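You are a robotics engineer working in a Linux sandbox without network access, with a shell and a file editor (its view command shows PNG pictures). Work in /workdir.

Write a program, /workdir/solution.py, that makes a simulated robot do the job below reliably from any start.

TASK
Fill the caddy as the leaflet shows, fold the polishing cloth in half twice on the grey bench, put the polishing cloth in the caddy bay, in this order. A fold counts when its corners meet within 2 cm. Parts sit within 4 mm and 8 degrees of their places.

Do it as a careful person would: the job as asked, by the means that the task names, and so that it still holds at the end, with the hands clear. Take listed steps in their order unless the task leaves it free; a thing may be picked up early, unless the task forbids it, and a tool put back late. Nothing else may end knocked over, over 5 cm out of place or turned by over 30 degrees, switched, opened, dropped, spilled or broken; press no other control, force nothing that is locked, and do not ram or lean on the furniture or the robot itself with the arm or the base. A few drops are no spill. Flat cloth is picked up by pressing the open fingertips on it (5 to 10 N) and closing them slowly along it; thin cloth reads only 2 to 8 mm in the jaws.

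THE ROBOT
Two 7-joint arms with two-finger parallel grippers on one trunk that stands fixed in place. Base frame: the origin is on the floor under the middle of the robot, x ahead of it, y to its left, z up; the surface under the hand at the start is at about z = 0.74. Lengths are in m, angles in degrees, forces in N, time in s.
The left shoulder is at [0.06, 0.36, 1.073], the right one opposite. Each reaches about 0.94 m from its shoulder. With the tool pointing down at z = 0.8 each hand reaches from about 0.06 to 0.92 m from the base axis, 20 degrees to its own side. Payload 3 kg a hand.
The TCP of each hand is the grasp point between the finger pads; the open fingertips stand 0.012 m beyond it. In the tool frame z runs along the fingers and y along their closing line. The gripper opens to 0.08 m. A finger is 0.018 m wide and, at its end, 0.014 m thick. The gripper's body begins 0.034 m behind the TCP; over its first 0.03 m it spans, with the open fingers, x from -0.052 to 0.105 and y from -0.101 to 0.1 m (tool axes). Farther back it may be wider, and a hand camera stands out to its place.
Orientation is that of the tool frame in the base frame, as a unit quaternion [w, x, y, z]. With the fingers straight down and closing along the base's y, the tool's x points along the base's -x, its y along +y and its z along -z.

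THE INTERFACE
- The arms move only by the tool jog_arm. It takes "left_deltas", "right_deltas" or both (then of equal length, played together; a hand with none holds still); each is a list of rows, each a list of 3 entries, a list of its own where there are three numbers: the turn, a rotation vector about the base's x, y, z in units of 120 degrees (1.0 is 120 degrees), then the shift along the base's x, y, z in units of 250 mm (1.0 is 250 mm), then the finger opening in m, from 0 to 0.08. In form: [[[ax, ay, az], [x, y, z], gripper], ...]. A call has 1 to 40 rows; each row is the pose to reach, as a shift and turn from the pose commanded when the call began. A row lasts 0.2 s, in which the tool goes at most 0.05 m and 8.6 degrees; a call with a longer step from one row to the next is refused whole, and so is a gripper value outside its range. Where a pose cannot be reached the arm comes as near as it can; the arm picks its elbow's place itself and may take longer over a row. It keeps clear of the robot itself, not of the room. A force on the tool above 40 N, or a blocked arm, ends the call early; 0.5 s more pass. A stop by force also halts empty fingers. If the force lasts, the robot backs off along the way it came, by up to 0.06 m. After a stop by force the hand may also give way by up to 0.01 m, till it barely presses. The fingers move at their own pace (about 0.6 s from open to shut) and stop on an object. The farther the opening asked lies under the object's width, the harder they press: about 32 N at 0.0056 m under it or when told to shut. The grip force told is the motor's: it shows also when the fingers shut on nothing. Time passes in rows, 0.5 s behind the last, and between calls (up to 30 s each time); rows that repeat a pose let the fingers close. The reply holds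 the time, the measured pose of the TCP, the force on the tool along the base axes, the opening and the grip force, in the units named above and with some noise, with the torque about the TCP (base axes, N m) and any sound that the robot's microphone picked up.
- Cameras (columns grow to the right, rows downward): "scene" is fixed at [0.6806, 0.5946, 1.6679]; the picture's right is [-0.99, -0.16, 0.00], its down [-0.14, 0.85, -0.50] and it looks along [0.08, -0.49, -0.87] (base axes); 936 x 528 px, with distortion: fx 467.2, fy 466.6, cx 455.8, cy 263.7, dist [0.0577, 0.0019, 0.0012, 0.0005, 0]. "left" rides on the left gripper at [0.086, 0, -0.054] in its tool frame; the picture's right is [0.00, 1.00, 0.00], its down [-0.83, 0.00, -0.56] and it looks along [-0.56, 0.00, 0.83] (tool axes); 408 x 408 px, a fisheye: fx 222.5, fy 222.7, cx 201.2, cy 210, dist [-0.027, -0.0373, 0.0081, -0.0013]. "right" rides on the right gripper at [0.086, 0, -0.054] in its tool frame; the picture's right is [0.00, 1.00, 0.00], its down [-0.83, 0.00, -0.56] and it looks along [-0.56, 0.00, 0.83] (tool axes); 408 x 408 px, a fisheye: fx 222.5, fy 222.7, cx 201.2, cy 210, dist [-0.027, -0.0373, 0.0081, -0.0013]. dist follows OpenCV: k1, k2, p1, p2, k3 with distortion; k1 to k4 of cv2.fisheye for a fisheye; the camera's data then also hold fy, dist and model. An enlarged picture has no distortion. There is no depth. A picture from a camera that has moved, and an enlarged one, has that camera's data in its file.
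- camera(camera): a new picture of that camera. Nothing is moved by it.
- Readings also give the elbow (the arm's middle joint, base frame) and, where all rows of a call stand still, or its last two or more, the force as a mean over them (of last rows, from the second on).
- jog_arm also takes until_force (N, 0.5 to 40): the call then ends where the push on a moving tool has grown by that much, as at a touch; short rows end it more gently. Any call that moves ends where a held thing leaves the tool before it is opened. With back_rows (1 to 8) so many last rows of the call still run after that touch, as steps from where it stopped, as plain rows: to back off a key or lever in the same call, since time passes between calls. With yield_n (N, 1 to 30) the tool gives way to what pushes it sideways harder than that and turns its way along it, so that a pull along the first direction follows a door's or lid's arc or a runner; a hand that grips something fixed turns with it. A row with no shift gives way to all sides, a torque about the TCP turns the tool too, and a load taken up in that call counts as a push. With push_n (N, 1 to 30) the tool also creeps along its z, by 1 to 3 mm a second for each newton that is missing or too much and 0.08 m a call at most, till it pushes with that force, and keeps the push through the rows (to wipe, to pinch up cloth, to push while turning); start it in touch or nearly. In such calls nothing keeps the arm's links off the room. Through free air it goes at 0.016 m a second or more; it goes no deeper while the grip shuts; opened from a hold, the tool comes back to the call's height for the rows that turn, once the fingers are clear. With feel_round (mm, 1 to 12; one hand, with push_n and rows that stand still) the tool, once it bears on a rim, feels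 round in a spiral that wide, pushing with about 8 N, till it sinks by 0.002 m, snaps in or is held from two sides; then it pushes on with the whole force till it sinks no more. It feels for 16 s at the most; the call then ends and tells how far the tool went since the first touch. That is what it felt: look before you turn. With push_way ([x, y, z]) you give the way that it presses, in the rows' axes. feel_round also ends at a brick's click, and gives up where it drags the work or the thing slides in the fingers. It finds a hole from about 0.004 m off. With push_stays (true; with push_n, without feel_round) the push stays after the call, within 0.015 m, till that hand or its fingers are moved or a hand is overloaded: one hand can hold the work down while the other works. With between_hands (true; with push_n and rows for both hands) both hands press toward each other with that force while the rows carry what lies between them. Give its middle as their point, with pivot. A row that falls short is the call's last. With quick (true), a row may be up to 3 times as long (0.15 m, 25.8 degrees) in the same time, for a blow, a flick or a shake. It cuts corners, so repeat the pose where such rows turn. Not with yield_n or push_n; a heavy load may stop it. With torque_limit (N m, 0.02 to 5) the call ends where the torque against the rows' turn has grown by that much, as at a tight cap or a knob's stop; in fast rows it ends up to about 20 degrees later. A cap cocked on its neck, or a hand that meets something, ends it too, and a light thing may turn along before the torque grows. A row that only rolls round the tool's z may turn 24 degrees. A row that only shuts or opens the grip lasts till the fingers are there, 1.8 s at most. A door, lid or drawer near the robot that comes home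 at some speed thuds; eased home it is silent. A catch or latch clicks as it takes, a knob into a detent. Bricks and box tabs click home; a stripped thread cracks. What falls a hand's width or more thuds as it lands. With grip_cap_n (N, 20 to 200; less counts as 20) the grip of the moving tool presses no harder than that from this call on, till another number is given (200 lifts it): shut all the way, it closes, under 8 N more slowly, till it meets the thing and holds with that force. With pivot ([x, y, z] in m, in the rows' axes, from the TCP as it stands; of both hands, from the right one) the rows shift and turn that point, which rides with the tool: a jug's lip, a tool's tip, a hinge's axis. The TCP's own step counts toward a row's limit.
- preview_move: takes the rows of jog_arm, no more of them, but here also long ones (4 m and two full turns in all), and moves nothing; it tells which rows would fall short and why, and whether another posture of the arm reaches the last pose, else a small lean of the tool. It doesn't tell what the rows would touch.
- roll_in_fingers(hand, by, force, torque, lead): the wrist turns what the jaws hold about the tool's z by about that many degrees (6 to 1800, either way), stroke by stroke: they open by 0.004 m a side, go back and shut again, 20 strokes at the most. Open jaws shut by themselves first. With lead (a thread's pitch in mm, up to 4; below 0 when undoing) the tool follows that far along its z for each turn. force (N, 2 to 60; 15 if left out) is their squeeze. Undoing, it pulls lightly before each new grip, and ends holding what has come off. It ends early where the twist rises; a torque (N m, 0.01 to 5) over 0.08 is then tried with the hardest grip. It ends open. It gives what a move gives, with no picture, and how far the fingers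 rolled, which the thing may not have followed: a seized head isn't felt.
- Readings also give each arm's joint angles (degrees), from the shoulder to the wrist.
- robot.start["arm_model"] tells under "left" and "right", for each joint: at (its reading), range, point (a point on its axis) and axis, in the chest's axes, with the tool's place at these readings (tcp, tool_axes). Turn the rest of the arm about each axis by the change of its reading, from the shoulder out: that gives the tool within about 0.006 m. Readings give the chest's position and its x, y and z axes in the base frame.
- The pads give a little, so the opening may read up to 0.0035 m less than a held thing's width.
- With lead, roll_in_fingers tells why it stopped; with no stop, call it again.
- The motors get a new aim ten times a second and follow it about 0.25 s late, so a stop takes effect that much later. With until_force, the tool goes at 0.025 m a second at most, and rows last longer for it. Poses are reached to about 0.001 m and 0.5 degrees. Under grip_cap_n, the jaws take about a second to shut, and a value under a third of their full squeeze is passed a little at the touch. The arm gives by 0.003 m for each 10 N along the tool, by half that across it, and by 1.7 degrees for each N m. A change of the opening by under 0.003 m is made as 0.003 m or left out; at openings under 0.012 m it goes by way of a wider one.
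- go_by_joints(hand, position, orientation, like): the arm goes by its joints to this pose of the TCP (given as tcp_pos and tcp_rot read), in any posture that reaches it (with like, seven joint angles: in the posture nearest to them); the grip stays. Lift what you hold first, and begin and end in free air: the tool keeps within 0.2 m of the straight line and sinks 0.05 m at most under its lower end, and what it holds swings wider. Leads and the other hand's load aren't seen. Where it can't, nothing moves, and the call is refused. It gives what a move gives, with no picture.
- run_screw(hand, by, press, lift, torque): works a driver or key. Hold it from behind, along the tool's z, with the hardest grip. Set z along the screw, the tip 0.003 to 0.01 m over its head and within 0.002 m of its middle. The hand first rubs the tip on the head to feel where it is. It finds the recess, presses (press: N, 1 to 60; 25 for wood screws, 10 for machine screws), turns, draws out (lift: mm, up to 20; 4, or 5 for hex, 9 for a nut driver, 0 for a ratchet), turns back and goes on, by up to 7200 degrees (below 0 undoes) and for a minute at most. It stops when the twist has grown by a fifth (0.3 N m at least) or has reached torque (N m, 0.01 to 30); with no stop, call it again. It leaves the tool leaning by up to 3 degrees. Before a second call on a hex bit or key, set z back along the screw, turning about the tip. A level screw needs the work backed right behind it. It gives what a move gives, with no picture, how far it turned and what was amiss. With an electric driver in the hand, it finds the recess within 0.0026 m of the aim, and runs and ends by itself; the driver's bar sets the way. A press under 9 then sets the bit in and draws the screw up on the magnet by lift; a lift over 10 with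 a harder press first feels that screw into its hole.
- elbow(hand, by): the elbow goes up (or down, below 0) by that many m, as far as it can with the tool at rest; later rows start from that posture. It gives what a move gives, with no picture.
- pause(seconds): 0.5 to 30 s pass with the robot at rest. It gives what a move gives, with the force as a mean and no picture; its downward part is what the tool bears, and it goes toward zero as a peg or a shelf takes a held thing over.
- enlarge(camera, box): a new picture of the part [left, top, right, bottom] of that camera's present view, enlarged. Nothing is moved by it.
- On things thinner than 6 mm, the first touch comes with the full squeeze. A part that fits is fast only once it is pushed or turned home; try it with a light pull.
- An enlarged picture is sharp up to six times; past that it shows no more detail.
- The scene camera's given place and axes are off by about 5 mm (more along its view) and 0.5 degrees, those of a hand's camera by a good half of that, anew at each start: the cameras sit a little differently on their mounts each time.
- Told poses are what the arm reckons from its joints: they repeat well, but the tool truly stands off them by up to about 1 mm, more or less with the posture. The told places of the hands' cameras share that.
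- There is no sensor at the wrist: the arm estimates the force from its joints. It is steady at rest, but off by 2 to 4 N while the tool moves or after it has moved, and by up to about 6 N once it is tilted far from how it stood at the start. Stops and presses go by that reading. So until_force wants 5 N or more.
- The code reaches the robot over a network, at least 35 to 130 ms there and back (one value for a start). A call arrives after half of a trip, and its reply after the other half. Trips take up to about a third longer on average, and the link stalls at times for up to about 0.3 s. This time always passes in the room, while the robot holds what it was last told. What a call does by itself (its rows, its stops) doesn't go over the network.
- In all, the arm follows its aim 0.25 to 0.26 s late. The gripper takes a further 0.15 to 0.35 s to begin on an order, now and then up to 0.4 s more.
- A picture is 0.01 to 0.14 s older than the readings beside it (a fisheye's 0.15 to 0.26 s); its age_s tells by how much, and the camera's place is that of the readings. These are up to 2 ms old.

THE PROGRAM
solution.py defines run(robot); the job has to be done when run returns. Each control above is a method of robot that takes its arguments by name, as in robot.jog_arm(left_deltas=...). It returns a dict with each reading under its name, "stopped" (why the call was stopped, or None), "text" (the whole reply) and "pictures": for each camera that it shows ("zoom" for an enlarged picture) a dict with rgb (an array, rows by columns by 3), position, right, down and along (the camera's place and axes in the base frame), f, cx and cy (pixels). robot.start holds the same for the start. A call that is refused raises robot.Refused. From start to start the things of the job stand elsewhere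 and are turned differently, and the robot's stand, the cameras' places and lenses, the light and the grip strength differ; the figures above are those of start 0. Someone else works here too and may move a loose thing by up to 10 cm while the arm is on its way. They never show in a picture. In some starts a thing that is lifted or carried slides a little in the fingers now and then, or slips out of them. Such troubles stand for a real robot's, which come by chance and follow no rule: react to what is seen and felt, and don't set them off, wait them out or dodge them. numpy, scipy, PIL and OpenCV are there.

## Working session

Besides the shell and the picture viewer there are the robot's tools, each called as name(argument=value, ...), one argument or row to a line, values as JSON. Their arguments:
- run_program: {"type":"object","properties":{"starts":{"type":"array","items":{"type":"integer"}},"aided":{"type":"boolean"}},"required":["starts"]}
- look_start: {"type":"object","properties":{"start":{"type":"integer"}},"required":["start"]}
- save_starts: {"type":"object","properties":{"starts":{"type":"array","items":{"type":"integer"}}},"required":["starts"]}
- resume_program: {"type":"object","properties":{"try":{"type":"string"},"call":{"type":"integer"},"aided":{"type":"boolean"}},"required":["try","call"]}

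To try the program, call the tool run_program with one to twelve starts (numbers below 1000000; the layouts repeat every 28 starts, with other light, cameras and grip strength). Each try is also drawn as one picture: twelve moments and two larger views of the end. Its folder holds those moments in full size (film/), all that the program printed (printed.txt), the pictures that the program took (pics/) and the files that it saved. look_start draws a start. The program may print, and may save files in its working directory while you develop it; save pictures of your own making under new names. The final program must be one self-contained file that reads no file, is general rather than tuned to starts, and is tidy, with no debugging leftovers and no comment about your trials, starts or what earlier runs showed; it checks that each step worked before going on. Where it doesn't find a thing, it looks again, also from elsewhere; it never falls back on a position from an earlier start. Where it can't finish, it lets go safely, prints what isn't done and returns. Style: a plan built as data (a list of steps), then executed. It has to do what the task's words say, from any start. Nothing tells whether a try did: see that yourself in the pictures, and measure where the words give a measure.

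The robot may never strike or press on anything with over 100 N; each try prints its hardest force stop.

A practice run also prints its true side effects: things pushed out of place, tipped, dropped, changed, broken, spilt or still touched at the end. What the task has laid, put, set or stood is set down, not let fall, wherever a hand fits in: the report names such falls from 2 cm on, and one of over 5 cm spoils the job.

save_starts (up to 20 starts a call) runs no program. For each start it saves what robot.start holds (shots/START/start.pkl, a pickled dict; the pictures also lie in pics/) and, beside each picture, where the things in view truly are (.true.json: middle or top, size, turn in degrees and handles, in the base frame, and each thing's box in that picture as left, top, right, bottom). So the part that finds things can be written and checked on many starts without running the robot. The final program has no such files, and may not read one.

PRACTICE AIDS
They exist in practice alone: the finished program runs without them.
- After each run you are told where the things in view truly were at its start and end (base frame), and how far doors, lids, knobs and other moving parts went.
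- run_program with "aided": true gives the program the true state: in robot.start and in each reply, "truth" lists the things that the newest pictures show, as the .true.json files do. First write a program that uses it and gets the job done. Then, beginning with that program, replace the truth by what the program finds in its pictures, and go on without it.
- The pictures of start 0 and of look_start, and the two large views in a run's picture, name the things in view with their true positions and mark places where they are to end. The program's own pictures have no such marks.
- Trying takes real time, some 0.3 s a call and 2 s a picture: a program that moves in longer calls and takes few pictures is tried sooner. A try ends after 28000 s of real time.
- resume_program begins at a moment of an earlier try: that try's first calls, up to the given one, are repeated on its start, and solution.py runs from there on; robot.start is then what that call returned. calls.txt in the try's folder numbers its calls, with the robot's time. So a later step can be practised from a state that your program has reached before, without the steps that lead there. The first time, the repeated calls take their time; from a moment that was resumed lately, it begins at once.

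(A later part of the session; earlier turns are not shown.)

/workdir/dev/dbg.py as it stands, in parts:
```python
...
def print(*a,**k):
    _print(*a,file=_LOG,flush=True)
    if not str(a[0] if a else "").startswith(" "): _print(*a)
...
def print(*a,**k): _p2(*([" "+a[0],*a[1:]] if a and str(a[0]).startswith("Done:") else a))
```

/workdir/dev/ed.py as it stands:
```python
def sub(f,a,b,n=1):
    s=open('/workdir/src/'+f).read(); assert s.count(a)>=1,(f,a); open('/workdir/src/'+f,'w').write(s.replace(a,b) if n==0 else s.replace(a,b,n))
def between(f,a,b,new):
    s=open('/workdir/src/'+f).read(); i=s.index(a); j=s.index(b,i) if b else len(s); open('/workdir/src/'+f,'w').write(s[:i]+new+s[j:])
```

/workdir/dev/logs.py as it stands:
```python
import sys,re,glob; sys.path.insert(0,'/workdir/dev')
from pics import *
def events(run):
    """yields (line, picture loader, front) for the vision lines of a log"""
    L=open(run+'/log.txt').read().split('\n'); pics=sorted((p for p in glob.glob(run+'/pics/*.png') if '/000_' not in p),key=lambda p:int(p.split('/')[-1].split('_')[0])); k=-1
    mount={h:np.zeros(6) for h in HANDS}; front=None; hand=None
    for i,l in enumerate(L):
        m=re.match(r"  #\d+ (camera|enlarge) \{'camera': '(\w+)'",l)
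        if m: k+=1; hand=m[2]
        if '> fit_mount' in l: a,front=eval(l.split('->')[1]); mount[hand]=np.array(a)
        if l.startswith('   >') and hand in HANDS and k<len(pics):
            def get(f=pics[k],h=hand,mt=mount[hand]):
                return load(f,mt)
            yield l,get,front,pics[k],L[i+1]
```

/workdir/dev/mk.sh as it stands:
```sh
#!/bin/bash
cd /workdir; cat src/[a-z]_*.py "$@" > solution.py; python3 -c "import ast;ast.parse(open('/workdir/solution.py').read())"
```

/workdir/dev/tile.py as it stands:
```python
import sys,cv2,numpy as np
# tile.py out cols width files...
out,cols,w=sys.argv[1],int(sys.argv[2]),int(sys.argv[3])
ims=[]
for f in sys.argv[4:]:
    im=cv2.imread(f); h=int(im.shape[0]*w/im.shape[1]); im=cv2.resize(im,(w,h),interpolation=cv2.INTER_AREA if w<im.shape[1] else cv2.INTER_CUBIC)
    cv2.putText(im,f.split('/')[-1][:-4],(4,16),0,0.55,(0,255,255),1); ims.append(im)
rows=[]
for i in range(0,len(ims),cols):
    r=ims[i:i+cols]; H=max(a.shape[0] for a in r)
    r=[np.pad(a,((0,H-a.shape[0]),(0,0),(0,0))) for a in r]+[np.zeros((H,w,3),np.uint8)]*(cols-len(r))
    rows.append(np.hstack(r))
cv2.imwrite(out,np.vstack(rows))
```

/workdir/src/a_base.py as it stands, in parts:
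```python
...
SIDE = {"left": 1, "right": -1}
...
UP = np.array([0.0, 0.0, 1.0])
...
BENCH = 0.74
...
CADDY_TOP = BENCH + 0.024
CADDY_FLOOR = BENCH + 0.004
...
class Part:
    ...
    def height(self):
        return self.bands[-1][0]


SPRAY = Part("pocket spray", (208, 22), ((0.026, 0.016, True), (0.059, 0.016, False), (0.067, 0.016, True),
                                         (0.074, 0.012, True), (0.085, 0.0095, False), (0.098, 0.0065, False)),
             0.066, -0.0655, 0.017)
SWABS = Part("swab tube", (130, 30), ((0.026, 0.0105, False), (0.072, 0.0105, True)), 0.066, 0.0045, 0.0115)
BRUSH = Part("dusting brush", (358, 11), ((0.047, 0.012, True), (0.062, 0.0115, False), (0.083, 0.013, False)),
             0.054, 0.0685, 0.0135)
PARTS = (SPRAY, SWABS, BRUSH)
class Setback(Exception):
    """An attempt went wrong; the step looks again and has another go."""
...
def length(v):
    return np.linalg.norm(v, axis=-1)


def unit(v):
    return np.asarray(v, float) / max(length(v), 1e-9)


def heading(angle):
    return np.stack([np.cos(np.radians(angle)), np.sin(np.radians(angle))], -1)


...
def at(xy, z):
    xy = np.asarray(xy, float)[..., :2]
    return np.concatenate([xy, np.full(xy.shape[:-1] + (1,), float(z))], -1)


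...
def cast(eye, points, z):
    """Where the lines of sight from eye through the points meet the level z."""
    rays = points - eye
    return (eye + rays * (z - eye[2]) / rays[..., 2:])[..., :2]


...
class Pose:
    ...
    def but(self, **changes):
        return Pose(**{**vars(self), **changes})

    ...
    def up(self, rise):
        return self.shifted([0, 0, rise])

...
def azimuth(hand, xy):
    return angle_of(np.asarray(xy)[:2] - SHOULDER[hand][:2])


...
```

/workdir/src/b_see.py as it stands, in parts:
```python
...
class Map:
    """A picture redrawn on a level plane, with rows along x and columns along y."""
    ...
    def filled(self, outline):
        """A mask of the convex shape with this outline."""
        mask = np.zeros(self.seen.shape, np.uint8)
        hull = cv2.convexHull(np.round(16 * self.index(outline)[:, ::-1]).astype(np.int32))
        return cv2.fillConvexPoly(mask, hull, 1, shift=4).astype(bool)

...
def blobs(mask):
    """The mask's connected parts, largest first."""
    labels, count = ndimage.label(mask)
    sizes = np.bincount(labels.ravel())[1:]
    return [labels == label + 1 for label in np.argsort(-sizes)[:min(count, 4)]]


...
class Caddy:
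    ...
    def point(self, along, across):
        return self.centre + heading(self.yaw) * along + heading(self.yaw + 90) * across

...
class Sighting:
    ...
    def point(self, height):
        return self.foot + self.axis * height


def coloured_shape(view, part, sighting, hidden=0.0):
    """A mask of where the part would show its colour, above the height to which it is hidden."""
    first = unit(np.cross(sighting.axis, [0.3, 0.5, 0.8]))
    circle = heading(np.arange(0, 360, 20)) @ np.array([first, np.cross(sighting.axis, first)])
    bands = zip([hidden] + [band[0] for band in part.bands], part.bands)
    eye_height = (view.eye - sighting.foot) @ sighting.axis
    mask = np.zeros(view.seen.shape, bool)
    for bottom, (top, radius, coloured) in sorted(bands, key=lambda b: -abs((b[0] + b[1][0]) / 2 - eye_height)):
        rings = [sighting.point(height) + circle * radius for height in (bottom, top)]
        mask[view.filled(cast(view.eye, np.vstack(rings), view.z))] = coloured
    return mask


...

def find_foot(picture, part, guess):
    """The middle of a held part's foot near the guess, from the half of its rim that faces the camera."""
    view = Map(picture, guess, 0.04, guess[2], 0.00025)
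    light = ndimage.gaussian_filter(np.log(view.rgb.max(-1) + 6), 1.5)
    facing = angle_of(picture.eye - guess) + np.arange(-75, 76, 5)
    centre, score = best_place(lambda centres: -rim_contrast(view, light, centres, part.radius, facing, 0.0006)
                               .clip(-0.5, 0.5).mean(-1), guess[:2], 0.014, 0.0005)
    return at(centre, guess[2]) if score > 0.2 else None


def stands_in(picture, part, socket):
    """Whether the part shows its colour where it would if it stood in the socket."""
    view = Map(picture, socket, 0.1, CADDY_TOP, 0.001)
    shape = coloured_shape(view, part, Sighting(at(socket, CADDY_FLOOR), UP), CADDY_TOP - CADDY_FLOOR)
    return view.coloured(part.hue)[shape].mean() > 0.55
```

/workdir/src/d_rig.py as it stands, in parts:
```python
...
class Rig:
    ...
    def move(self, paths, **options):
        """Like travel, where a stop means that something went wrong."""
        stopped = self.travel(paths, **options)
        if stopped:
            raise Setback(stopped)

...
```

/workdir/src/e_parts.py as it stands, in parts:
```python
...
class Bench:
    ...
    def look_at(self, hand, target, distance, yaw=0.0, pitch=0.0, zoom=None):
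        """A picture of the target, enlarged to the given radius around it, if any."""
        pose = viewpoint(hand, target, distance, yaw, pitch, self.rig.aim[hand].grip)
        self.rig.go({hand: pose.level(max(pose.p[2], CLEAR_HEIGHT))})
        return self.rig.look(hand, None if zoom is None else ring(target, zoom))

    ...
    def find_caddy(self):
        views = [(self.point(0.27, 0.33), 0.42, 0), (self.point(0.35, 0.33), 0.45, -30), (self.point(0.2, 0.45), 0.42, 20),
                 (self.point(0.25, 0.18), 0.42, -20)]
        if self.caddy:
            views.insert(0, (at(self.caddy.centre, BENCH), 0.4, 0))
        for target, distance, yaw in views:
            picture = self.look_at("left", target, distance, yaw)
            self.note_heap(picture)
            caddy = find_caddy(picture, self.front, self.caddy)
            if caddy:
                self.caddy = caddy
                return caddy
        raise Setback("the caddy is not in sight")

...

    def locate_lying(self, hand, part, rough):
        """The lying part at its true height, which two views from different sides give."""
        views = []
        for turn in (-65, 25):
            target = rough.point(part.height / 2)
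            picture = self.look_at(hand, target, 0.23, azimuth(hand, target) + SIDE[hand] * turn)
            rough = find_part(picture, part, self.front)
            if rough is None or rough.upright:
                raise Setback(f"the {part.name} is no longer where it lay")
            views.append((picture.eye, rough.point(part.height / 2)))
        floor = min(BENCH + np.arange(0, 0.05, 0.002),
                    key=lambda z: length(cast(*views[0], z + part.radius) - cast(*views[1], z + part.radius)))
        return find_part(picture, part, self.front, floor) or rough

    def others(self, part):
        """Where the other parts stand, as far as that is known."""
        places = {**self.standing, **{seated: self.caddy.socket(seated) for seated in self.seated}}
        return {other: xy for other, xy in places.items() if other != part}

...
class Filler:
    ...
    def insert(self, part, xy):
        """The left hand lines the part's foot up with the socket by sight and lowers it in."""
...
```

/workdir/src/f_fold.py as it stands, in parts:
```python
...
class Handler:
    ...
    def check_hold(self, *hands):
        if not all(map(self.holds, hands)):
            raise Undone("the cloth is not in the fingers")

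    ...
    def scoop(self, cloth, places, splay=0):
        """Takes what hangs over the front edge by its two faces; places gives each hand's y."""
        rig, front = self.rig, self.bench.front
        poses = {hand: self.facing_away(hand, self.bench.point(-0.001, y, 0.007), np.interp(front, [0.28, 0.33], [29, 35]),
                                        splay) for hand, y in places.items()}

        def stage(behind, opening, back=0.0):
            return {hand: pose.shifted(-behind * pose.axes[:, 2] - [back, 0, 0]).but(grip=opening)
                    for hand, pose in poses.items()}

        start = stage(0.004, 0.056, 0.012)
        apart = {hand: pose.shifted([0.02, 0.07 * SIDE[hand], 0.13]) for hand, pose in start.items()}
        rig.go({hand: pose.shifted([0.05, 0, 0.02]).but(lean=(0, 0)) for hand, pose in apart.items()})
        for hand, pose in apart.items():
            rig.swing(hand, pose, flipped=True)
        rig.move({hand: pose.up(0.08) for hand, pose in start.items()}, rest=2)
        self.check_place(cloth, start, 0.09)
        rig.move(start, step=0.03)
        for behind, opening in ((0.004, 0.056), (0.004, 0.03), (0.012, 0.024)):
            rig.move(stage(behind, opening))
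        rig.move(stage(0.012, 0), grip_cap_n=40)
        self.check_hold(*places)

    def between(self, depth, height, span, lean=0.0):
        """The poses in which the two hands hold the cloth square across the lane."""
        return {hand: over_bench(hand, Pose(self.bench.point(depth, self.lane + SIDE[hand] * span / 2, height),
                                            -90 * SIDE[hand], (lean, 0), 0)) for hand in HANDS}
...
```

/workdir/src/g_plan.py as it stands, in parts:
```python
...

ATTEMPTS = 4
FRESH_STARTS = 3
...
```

```bash
cd /workdir; ls runs | wc -l; grep -l "left the tool" runs/*/*.txt | sed 's/runs.//' | tr '\n' ' '; echo; ls runs/047_start1; grep -h "left the tool" runs/*/calls.txt | head -5 | cut -c1-250; head -5 runs/047_start1/calls.txt; for r in runs/04[6-7]*; do echo $r $(grep -c . $r/calls.txt) $(grep -c Trouble $r/log.txt); done
```

```text
68
028_start17/printed.txt 046_start13/log.txt 046_start13/printed.txt 047_start1/log.txt 047_start1/printed.txt 050_start1/log.txt 050_start1/printed.txt 
calls.txt
film
film.png
log.txt
pics
printed.txt
solution.py
state.pkl
1 2.0 s jog_arm
2 5.0 s jog_arm
3 5.0 s camera
4 7.2 s jog_arm
5 7.3 s camera
runs/046_start0 261 0
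runs/046_start13 880 0
runs/046_start15 344 0
runs/046_start17 745 0
runs/046_start22 272 0
runs/046_start4 316 0
runs/047_start1 144 3
runs/047_start12 1029 5
runs/047_start15 861 6
runs/047_start17 402 6
runs/047_start22 332 1
runs/047_start4 239 4
```

```bash
cd /workdir; ls runs | sed 's/.*_start//' | sort -n | uniq -c | awk '{printf "%s(%s) ",$2,$1}'; echo; for r in 047_start1 047_start4 047_start22 047_start12 047_start15 047_start17; do echo "## $r"; grep "Trouble\|Not done\|job is" runs/$r/log.txt | cut -c1-150 | uniq -c; done
```

```text
0(4) 1(4) 4(2) 5(1) 7(3) 12(3) 13(1) 15(5) 17(38) 18(2) 22(5) 
## 047_start1
      1 Trouble (stand the swab tube in its socket): the swab tube is no longer where it was
      1 Trouble (stand the swab tube in its socket): stopped in row 3 (left hand): the held thing left the tool; the commanded pose is now the measured one
      1 Trouble (stand the swab tube in its socket): the swab tube lies on its side
      1 Not done: stand the swab tube in its socket
      1 Not done: stand the dusting brush in its socket
      1 Not done: spread the cloth out
      1 Not done: fold the cloth in half
      1 Not done: fold the cloth in half again
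      1 Not done: press the fold flat
      1 Not done: lay the cloth in the bay
      1 Not done: see that the cloth lies within the bay
## 047_start4
      4 Trouble (stand the swab tube in its socket): the fingers met something above the swab tube
      1 Not done: stand the swab tube in its socket
      1 Not done: stand the dusting brush in its socket
      1 Not done: spread the cloth out
      1 Not done: fold the cloth in half
      1 Not done: fold the cloth in half again
      1 Not done: press the fold flat
      1 Not done: lay the cloth in the bay
      1 Not done: see that the cloth lies within the bay
## 047_start22
      1 Trouble (stand the dusting brush in its socket): the dusting brush lies on its side
      1 Not done: stand the dusting brush in its socket
      1 Not done: spread the cloth out
      1 Not done: fold the cloth in half
      1 Not done: fold the cloth in half again
      1 Not done: press the fold flat
      1 Not done: lay the cloth in the bay
      1 Not done: see that the cloth lies within the bay
## 047_start12
      1 Trouble (fold the cloth in half again): the cloth is not in the fingers
      1 Trouble (spread the cloth out): the cloth does not come to lie flat
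      1 Trouble (spread the cloth out): the cloth is no longer where it was
      1 Trouble (spread the cloth out): the cloth is not in the fingers
      1 Trouble (spread the cloth out): the cloth is no longer where it was
      1 Not done: spread the cloth out
      1 Not done: fold the cloth in half
      1 Not done: fold the cloth in half again
      1 Not done: press the fold flat
      1 Not done: lay the cloth in the bay
      1 Not done: see that the cloth lies within the bay
## 047_start15
      1 Trouble (lay the cloth in the bay): stopped in row 22 (left hand): the force on the tool passed its limit at 47 N (the readings are from after the sto
      1 Trouble (lay the cloth in the bay): the folded cloth's corners do not meet
      1 Trouble (spread the cloth out): the cloth is no longer where it was
      3 Trouble (spread the cloth out): the cloth does not come to lie flat
      1 Not done: spread the cloth out
      1 Not done: fold the cloth in half
      1 Not done: fold the cloth in half again
      1 Not done: press the fold flat
      1 Not done: lay the cloth in the bay
      1 Not done: see that the cloth lies within the bay
## 047_start17
      1 Trouble (see that the cloth lies within the bay): the cloth does not come to lie within the bay
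      1 Trouble (see that the cloth lies within the bay): the folded cloth's corners do not meet
      4 Trouble (spread the cloth out): the cloth is no longer where it was
      1 Not done: spread the cloth out
      1 Not done: fold the cloth in half
      1 Not done: fold the cloth in half again
      1 Not done: press the fold flat
      1 Not done: lay the cloth in the bay
      1 Not done: see that the cloth lies within the bay
```

```bash
cd /workdir; cat dev/pics.py; grep -n "left the tool" runs/046_start13/log.txt runs/028_start17/printed.txt | cut -c1-220; cat > /tmp/ly.py <<'E'
import sys,re; sys.path.insert(0,'/workdir/dev')
from logs import *
import glob
for run in sorted(glob.glob('/workdir/runs/04[6-9]*')+glob.glob('/workdir/runs/05*')):
    try:
        for l,get,front,f,nx in events(run):
            m=re.search(r'find_part (\w+ \w+).*TRUE (\[.*?\]) tilt ([\d.]+) z (.*)',l)
            if m and float(m[3])>30: print(f.split('runs/')[1],m[1],l.split('->')[1][:150].replace("'",""))
    except Exception as e: print(run,e)
E
cd /tmp; python3 /tmp/ly.py | cut -c1-220
```

```text
import sys,json,glob,pickle; sys.path.insert(0,'/workdir')
from solution import *
from builtins import print
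CAM=np.array([[0, 1, 0], [-0.827, 0, -0.562], [-0.562, 0, 0.827]])
def load(f,mount=np.zeros(6),tool=None):
    f=f[:-4] if f.endswith('.png') else f
    d={k:(np.array(v) if isinstance(v,list) else v) for k,v in json.load(open(f+'.json')).items()}
    d['rgb']=cv2.imread(f+'.png')[:,:,::-1].copy()
    if tool is None: tool=np.array([d['right'],d['down'],d['along']]).T@CAM
    return Picture(d,tool,mount)
runs/046_start13/log.txt:94:  #76 t=122.0 real=171 n=14  r [0.5111, 0.0003, 0.866] F[-0.6, 0.6, 1.0] w0.0 ey-0.30 stopped in row 11 (right hand): the held thing left the tool; the commanded pose is now the measured one h
runs/046_start13/log.txt:95:SETBACK stopped in row 11 (right hand): the held thing left the tool; the commanded pose is now the measured one
runs/028_start17/printed.txt:5:  t=296.6 real 6.2 rows 2 {'push_n': 7} l [0.5172, 0.0014, 0.7564] F[0.2, -0.7, 1.7] w0.0075 g0.4 | r [0.5162, -0.1025, 0.7561] F[-1.2, -0.3, -0.7] w0.009 g0.0 stopped in row 1 (right hand)
046_start15/pics/168_right.png dusting brush  {foot: [0.98, 0.3192, 0.752], axis: [-0.7193, -0.6947, 0.0]} TRUE [0.942, 0.281, 0.767] tilt 111 z [0.736, 0.798]
047_start1/pics/171_left.png swab tube  {foot: [0.8666, 0.4151, 0.7505], axis: [-0.7193, -0.6947, 0.0]} TRUE [0.8, 0.376, 0.774] tilt 89 z [0.761, 0.787]
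050_start1/pics/173_left.png swab tube  {foot: [0.8717, 0.4099, 0.7505], axis: [-0.809, -0.5878, 0.0]} TRUE [0.8, 0.376, 0.774] tilt 89 z [0.761, 0.787]
050_start1/pics/175_left.png swab tube  {foot: [0.774, 0.3427, 0.7505], axis: [0.766, 0.6428, 0.0]} TRUE [0.8, 0.376, 0.774] tilt 89 z [0.761, 0.787]
050_start1/pics/179_left.png swab tube  {foot: [0.8043, 0.381, 0.74], axis: [0.0, 0.0, 1.0]} TRUE [0.8, 0.376, 0.774] tilt 89 z [0.761, 0.787]
050_start1/pics/182_left.png swab tube  {foot: [0.7808, 0.3433, 0.7505], axis: [0.766, 0.6428, 0.0]} TRUE [0.8, 0.376, 0.774] tilt 89 z [0.761, 0.787]
050_start1/pics/184_left.png swab tube  {foot: [0.856, 0.406, 0.7505], axis: [-0.809, -0.5878, 0.0]} TRUE [0.8, 0.376, 0.774] tilt 89 z [0.761, 0.787]
050_start1/pics/188_left.png swab tube  {foot: [0.8544, 0.4251, 0.7505], axis: [-0.7193, -0.6947, 0.0]} TRUE [0.8, 0.376, 0.774] tilt 89 z [0.761, 0.787]
050_start1/pics/188_left.png swab tube  {foot: [0.7711, 0.3521, 0.7805], axis: [0.766, 0.6428, 0.0]} TRUE [0.8, 0.376, 0.774] tilt 89 z [0.761, 0.787]
```

```bash
cd /workdir; ls runs/047_start22/pics | tail -4; grep -n "find_part dusting" runs/047_start22/log.txt | tail -3 | cut -c1-250; grep -n "find_part swab" runs/047_start1/log.txt | tail -4 | cut -c1-250;  python3 dev/tile.py out/a.png 4 408 runs/050_start1/pics/{173,175,179,182,184,188}_left.png runs/046_start15/pics/168_right.png runs/047_start22/pics/$(ls runs/047_start22/pics | grep "left.png\|right.png" | tail -1)
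```

```text
375_right.json
375_right.png
377_scene.json
377_scene.png
385:   > find_part dusting brush  -> {'foot': '[0.3625, -0.0296, 0.74]', 'axis': '[0.0, 0.0, 1.0]'} TRUE [0.361, -0.029, 0.781] tilt 0 z [0.74, 0.823]
393:   > find_part dusting brush  -> {'foot': '[0.3636, -0.0298, 0.74]', 'axis': '[0.0, 0.0, 1.0]'} TRUE [0.361, -0.029, 0.781] tilt 0 z [0.74, 0.823]
438:   > find_part dusting brush  -> {'foot': '[0.6717, 0.3965, 0.752]', 'axis': '[0.309, 0.9511, 0.0]'} TRUE [0.658, 0.357, 0.785] tilt 0 z [0.744, 0.827]
170:   > find_part swab tube  -> {'foot': '[0.7817, 0.3609, 0.74]', 'axis': '[0.0, 0.0, 1.0]'} TRUE [0.778, 0.359, 0.78] tilt 0 z [0.744, 0.816]
176:   > find_part swab tube  -> {'foot': '[0.7816, 0.3583, 0.74]', 'axis': '[0.0, 0.0, 1.0]'} TRUE [0.778, 0.359, 0.78] tilt 0 z [0.744, 0.816]
183:   > find_part swab tube  -> {'foot': '[0.7842, 0.3601, 0.74]', 'axis': '[0.0, 0.0, 1.0]'} TRUE [0.778, 0.359, 0.78] tilt 0 z [0.744, 0.816]
193:   > find_part swab tube  -> {'foot': '[0.8666, 0.4151, 0.7505]', 'axis': '[-0.7193, -0.6947, 0.0]'} TRUE [0.8, 0.376, 0.774] tilt 89 z [0.761, 0.787]
```

View /workdir/out/a.png

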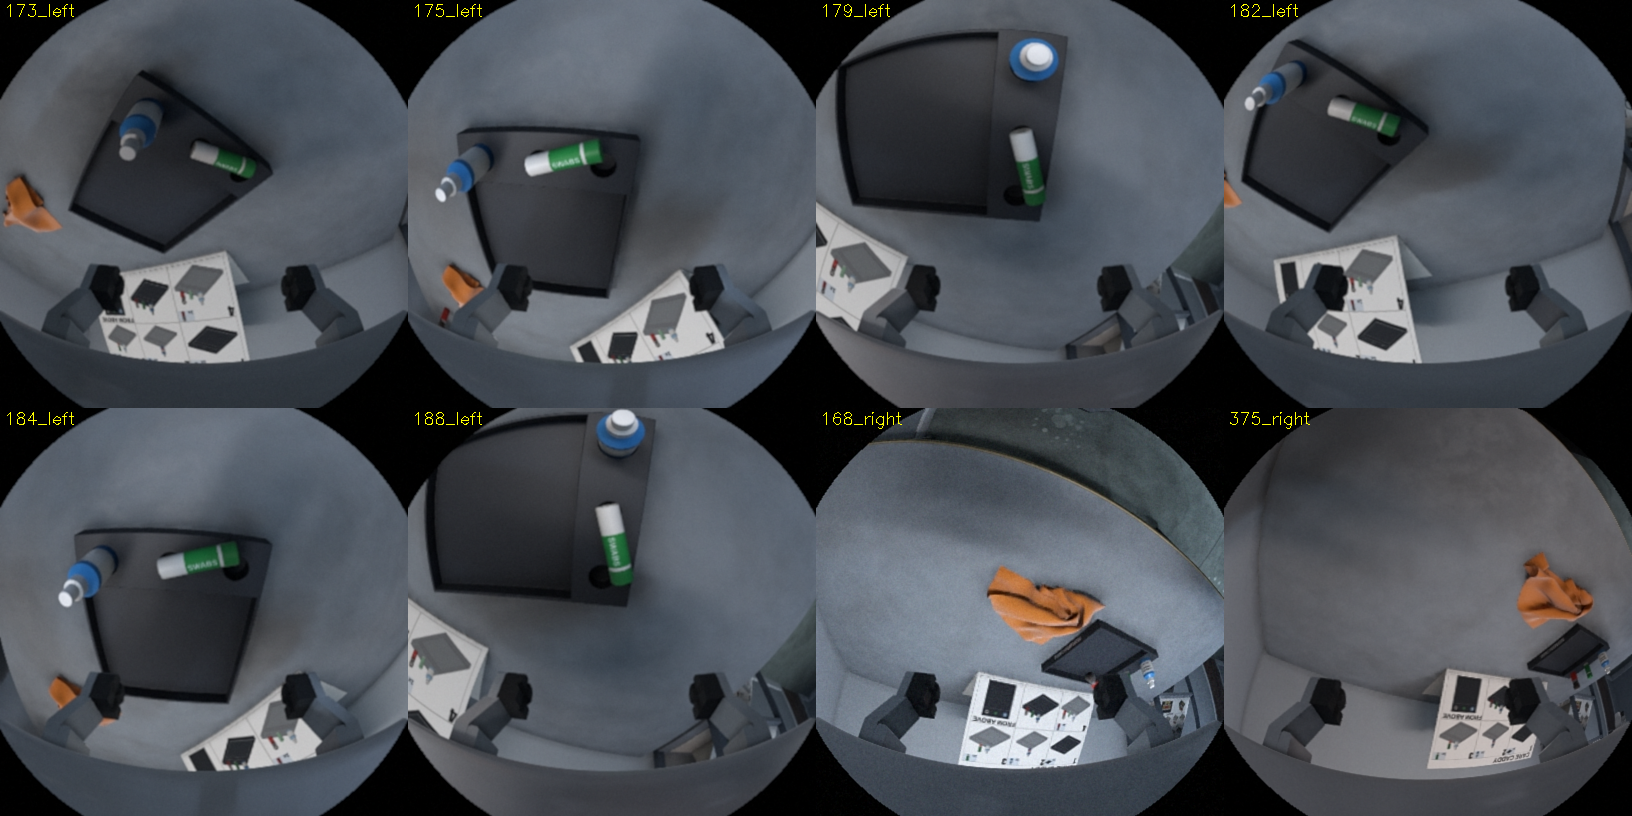

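```bash
cd /tmp; cat > /tmp/ly2.py <<'E'
import sys,re; sys.path.insert(0,'/workdir/dev')
from logs import *
import glob
ims=[]
for run in ['047_start22','047_start4','047_start12','047_start15','047_start17','046_start0']:
    seen=set()
    for l,get,front,f,nx in events('/workdir/runs/'+run):
        m=re.search(r'find_part (\w+ \w+).*TRUE (\[.*?\]) tilt ([\d.]+) z (.*)',l)
        if m and m[1] not in seen:
            p=get(); c=np.array(eval(m[2]))
            if length(p.eye-c)<0.27:
                seen.add(m[1]); v=Map(p,c[:2],0.08,BENCH+0.04,0.0008); ims.append(np.clip(v.rgb,0,255)[...,::-1].astype(np.uint8))
ims+= [ims[0]*0]*(-len(ims)%9)
cv2.imwrite('/workdir/out/a.png',np.vstack([np.hstack(ims[i:i+9]) for i in range(0,len(ims),9)]))
E
python3 /tmp/ly2.py
```

```text
(no output)
```

View /workdir/out/a.png

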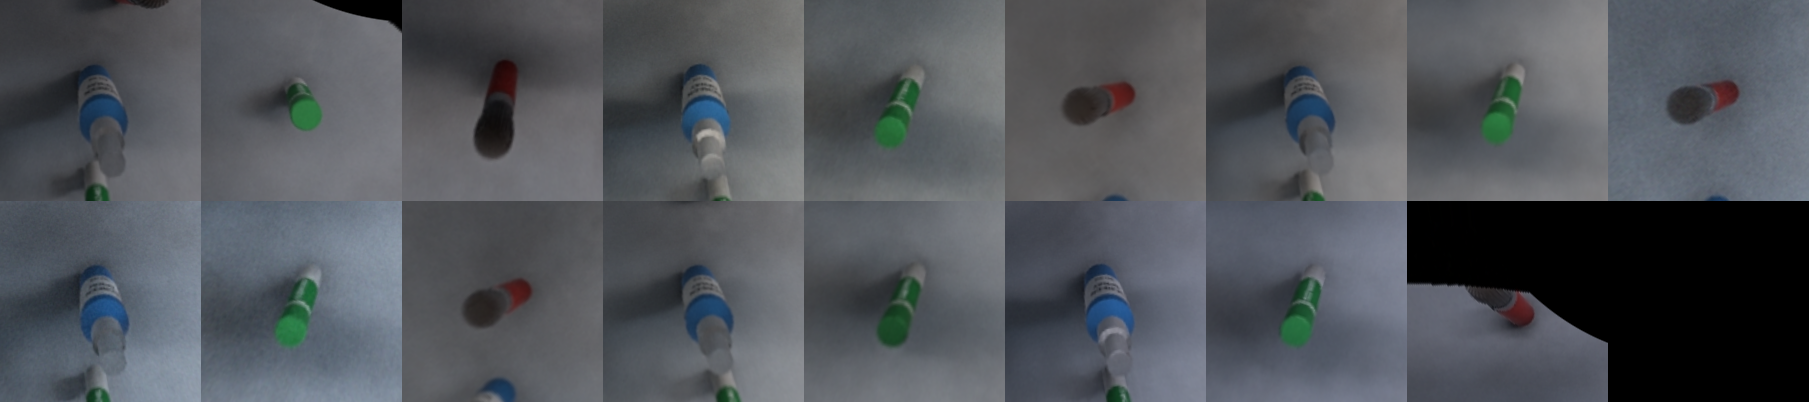

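```bash
cd /workdir; cp -r src src_051; cat > /tmp/e1.py <<'E'
import sys; sys.path.insert(0,'/workdir/dev')
from ed import *
between('b_see.py','def coloured_shape','def find_foot','''def silhouette(view, part, sighting, hidden=0.0):
    """Masks of where the part would show, above the height to which it is hidden, and of its colour there."""
    first = unit(np.cross(sighting.axis, [0.3, 0.5, 0.8]))
    circle = heading(np.arange(0, 360, 20)) @ np.array([first, np.cross(sighting.axis, first)])
    bands = zip([hidden] + [band[0] for band in part.bands], part.bands)
    eye_height = (view.eye - sighting.foot) @ sighting.axis
    whole, colour = np.zeros((2, *view.seen.shape), bool)
    for bottom, (top, radius, coloured) in sorted(bands, key=lambda b: -abs((b[0] + b[1][0]) / 2 - eye_height)):
        rings = [sighting.point(height) + circle * radius for height in (bottom, top)]
        band = view.filled(cast(view.eye, np.vstack(rings), view.z))
        whole[band], colour[band] = True, coloured
    return whole, colour


def match_part(view, mask, edges, part, sighting):
    """Slides the sighting onto the mask; gives its merit, how well the colours overlap, and the new sighting."""
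    whole, colour = silhouette(view, part, sighting)
    for _ in range(3):
        if not colour.any():
            break
        sighting = replace(sighting, foot=sighting.foot + at(view.xy[mask].mean(0) - view.xy[colour].mean(0), 0))
        whole, colour = silhouette(view, part, sighting)
    overlap = (colour & mask).sum() / (colour | mask).sum()
    plain_outline = whole & ~ndimage.binary_erosion(whole) & ~ndimage.binary_dilation(colour, iterations=4)
    return overlap + 0.2 * edges[plain_outline].sum() / (plain_outline.sum() + 1) + 0.06 * sighting.upright, overlap, sighting


def find_part(picture, part, front, floor=BENCH, may_stand=True):
    """The part, standing or lying, by the shape of its bands; None if the picture doesn't show it."""
    z = floor + 0.03
    wide = Map(picture, (front + 0.22, 0.05), (0.3, 0.68), z, 0.002)
    for blob in blobs(ndimage.binary_dilation(wide.coloured(part.hue), iterations=12)):
        middle = wide.xy[blob].mean(0)
        view = Map(picture, middle, 0.1, z, 0.001)
        mask = ndimage.binary_closing(ndimage.binary_opening(view.coloured(part.hue)), iterations=3)
        if mask.sum() < 150:
            continue
        edges = ndimage.maximum_filter(np.minimum(ndimage.gaussian_gradient_magnitude(view.light, 1.2) / 0.04, 1), 3)
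        guesses = [Sighting(at(middle, floor), UP)] * may_stand + [
            Sighting(at(middle - way * 0.04, floor + part.radius), at(way, 0)) for way in heading(np.arange(0, 360, 6))]
        _, overlap, sighting = max((match_part(view, mask, edges, part, guess) for guess in guesses), key=lambda m: m[0])
        if overlap > 0.6 and front < sighting.foot[0] < front + 0.5:
            return sighting
    return None


''')
sub('b_see.py','''    shape = coloured_shape(view, part, Sighting(at(socket, CADDY_FLOOR), UP), CADDY_TOP - CADDY_FLOOR)
    return view.coloured(part.hue)[shape].mean() > 0.55''','''    _, colour = silhouette(view, part, Sighting(at(socket, CADDY_FLOOR), UP), CADDY_TOP - CADDY_FLOOR)
    return view.coloured(part.hue)[colour].mean() > 0.55''')
E
python3 /tmp/e1.py; dev/mk.sh; cd /tmp; cat > /tmp/ly3.py <<'E'
import sys,re,time; sys.path.insert(0,'/workdir/dev')
from logs import *
P={p.name:p for p in PARTS}; n=bad=0; t0=time.time()
for run in ['047_start22','047_start4','047_start12','047_start15','047_start17','047_start1','050_start1']:
    for l,get,front,f,nx in events('/workdir/runs/'+run):
        m=re.search(r'find_part (\w+ \w+).*TRUE (\[.*?\]) tilt ([\d.]+) z (.*)',l)
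        if m:
            front=front or 0.4816
            p=get(); c=np.array(eval(m[2])); s=find_part(p,P[m[1]],front); n+=1
            tilt=float(m[3]); e=None if s is None else length(s.point(P[m[1]].height/2)[:2]-c[:2])
            if s is None or tilt>30 or not s.upright or e>0.005: print(f.split('runs/')[1],m[1],'d%.2f'%length(p.eye-c),'tilt',tilt,m[4],None if s is None else (s.axis.round(2),round(e,4)), (find_part(p,P[m[1]],front,0.763,False).axis.round(2) if tilt>30 else ''))
print(n,time.time()-t0)
E
python3 /tmp/ly3.py
```

```text
047_start22/pics/065_left.png swab tube d0.49 tilt 0.0 [0.74, 0.812] (array([-0.5 ,  0.87,  0.  ]), np.float64(0.0705)) 
047_start22/pics/187_right.png swab tube d0.63 tilt 0.0 [0.744, 0.816] (array([0., 0., 1.]), np.float64(0.006)) 
047_start22/pics/192_left.png swab tube d0.18 tilt 0.0 [0.744, 0.816] (array([0., 0., 1.]), np.float64(0.0054)) 
047_start22/pics/228_right.png swab tube d0.63 tilt 0.0 [0.744, 0.816] (array([0., 0., 1.]), np.float64(0.007)) 
047_start22/pics/270_right.png swab tube d0.63 tilt 0.0 [0.744, 0.816] (array([0., 0., 1.]), np.float64(0.0056)) 
047_start22/pics/375_right.png dusting brush d0.82 tilt 0.0 [0.744, 0.827] (array([0., 0., 1.]), np.float64(0.034)) 
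047_start4/pics/142_right.png swab tube d0.63 tilt 0.0 [0.744, 0.816] (array([0., 0., 1.]), np.float64(0.006)) 
047_start4/pics/154_left.png swab tube d0.23 tilt 0.0 [0.744, 0.816] (array([0., 0., 1.]), np.float64(0.0051)) 
047_start4/pics/198_right.png swab tube d0.63 tilt 0.0 [0.744, 0.816] (array([0., 0., 1.]), np.float64(0.0058)) 
047_start4/pics/246_right.png swab tube d0.63 tilt 0.0 [0.744, 0.816] (array([0., 0., 1.]), np.float64(0.0082)) 
047_start4/pics/257_left.png swab tube d0.23 tilt 0.0 [0.744, 0.816] (array([0., 0., 1.]), np.float64(0.0065)) 
047_start4/pics/267_left.png swab tube d0.23 tilt 0.0 [0.744, 0.816] (array([0., 0., 1.]), np.float64(0.0058)) 
047_start4/pics/272_left.png swab tube d0.15 tilt 0.0 [0.744, 0.816] (array([0., 0., 1.]), np.float64(0.0053)) 
047_start17/pics/066_left.png swab tube d0.47 tilt 0.0 [0.74, 0.812] (array([ 0.59, -0.81,  0.  ]), np.float64(0.0177)) 
047_start1/pics/065_left.png swab tube d0.51 tilt 0.0 [0.74, 0.812] (array([0., 0., 1.]), np.float64(0.0094)) 
047_start1/pics/065_left.png dusting brush d0.40 tilt 0.0 [0.74, 0.823] (array([0., 0., 1.]), np.float64(0.0055)) 
047_start1/pics/108_left.png dusting brush d0.43 tilt 0.0 [0.74, 0.823] (array([0., 0., 1.]), np.float64(0.007)) 
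047_start1/pics/139_right.png swab tube d0.63 tilt 0.0 [0.744, 0.816] (array([0., 0., 1.]), np.float64(0.0122)) 
047_start1/pics/163_left.png swab tube d0.16 tilt 0.0 [0.744, 0.816] (array([0., 0., 1.]), np.float64(0.0062)) 
047_start1/pics/171_left.png swab tube d0.25 tilt 89.0 [0.761, 0.787] (array([-0.74, -0.67,  0.  ]), np.float64(0.0434)) [0.74 0.67 0.  ]
050_start1/pics/173_left.png swab tube d0.25 tilt 89.0 [0.761, 0.787] (array([-0.74, -0.67,  0.  ]), np.float64(0.0393)) [0.74 0.67 0.  ]
050_start1/pics/175_left.png swab tube d0.21 tilt 89.0 [0.761, 0.787] (array([0.74, 0.67, 0.  ]), np.float64(0.0065)) [0.81 0.59 0.  ]
050_start1/pics/179_left.png swab tube d0.21 tilt 89.0 [0.761, 0.787] (array([0., 0., 1.]), np.float64(0.0025)) [0.81 0.59 0.  ]
050_start1/pics/182_left.png swab tube d0.23 tilt 89.0 [0.761, 0.787] (array([0.74, 0.67, 0.  ]), np.float64(0.0082)) [0.81 0.59 0.  ]
050_start1/pics/184_left.png swab tube d0.20 tilt 89.0 [0.761, 0.787] (array([0.81, 0.59, 0.  ]), np.float64(0.004)) [0.81 0.59 0.  ]
050_start1/pics/188_left.png swab tube d0.20 tilt 89.0 [0.761, 0.787] (array([-0.81, -0.59,  0.  ]), np.float64(0.0326)) [0.81 0.59 0.  ]
050_start1/pics/188_left.png swab tube d0.20 tilt 89.0 [0.761, 0.787] (array([-0.81, -0.59,  0.  ]), np.float64(0.0326)) [0.81 0.59 0.  ]
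050_start1/pics/318_right.png swab tube d0.54 tilt 0.0 [0.744, 0.816] (array([0., 0., 1.]), np.float64(0.0109)) 
158 59.493117570877075
```

```bash
cd /workdir; cat > /tmp/e2.py <<'E'
import sys; sys.path.insert(0,'/workdir/dev')
from ed import *
sub('a_base.py','''        return self.bands[-1][0]
''','''        return self.bands[-1][0]

    @property
    def colour_middle(self):
        tops, _, coloured = np.transpose(self.bands)
        spans = np.diff(tops, prepend=0)
        return np.average(tops - spans / 2, weights=spans * coloured)
''')
between('e_parts.py','    def locate_lying','    def others','''    def locate_lying(self, hand, part, rough):
        """The lying part at its true height, which two views from different sides give."""
        views = []
        for turn in (-65, 25):
            target = rough.point(part.colour_middle)
            picture = self.look_at(hand, target, 0.23, azimuth(hand, target) + SIDE[hand] * turn)
            rough = find_part(picture, part, self.front, may_stand=False)
            if rough is None:
                raise Setback(f"the {part.name} is no longer where it lay")
            views.append((picture.eye, rough.point(part.colour_middle)))
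        floor = min(BENCH + np.arange(0, 0.05, 0.002),
                    key=lambda z: length(cast(*views[0], z + part.radius) - cast(*views[1], z + part.radius)))
        return find_part(picture, part, self.front, floor, may_stand=False) or rough

''')
sub('e_parts.py',"caddy = find_caddy(picture, self.front, self.caddy)","caddy = find_caddy(picture, self.front, self.caddy if self.seated else None)")
sub('f_fold.py','''        rig.move(stage(0.012, 0), grip_cap_n=40)
        self.check_hold(*places)
''','''        rig.move(stage(0.012, 0), grip_cap_n=40)
        if not all(map(self.holds, places)):
            rig.move({hand: [rig.aim[hand].but(grip=0.056), stage(0.004, 0.056, 0.03)[hand]] for hand in places})
            rig.move({hand: [pose.up(0.03), pose.up(0.08)] for hand, pose in stage(0.02, 0.056, 0.03).items()})
            raise Setback("the fingers missed what hangs over the edge")
''')
sub('g_plan.py','ATTEMPTS = 4','ATTEMPTS = 8')
E
python3 /tmp/e2.py; dev/mk.sh dev/dbg.py dev/t5.py
```

```text
(no output)
```

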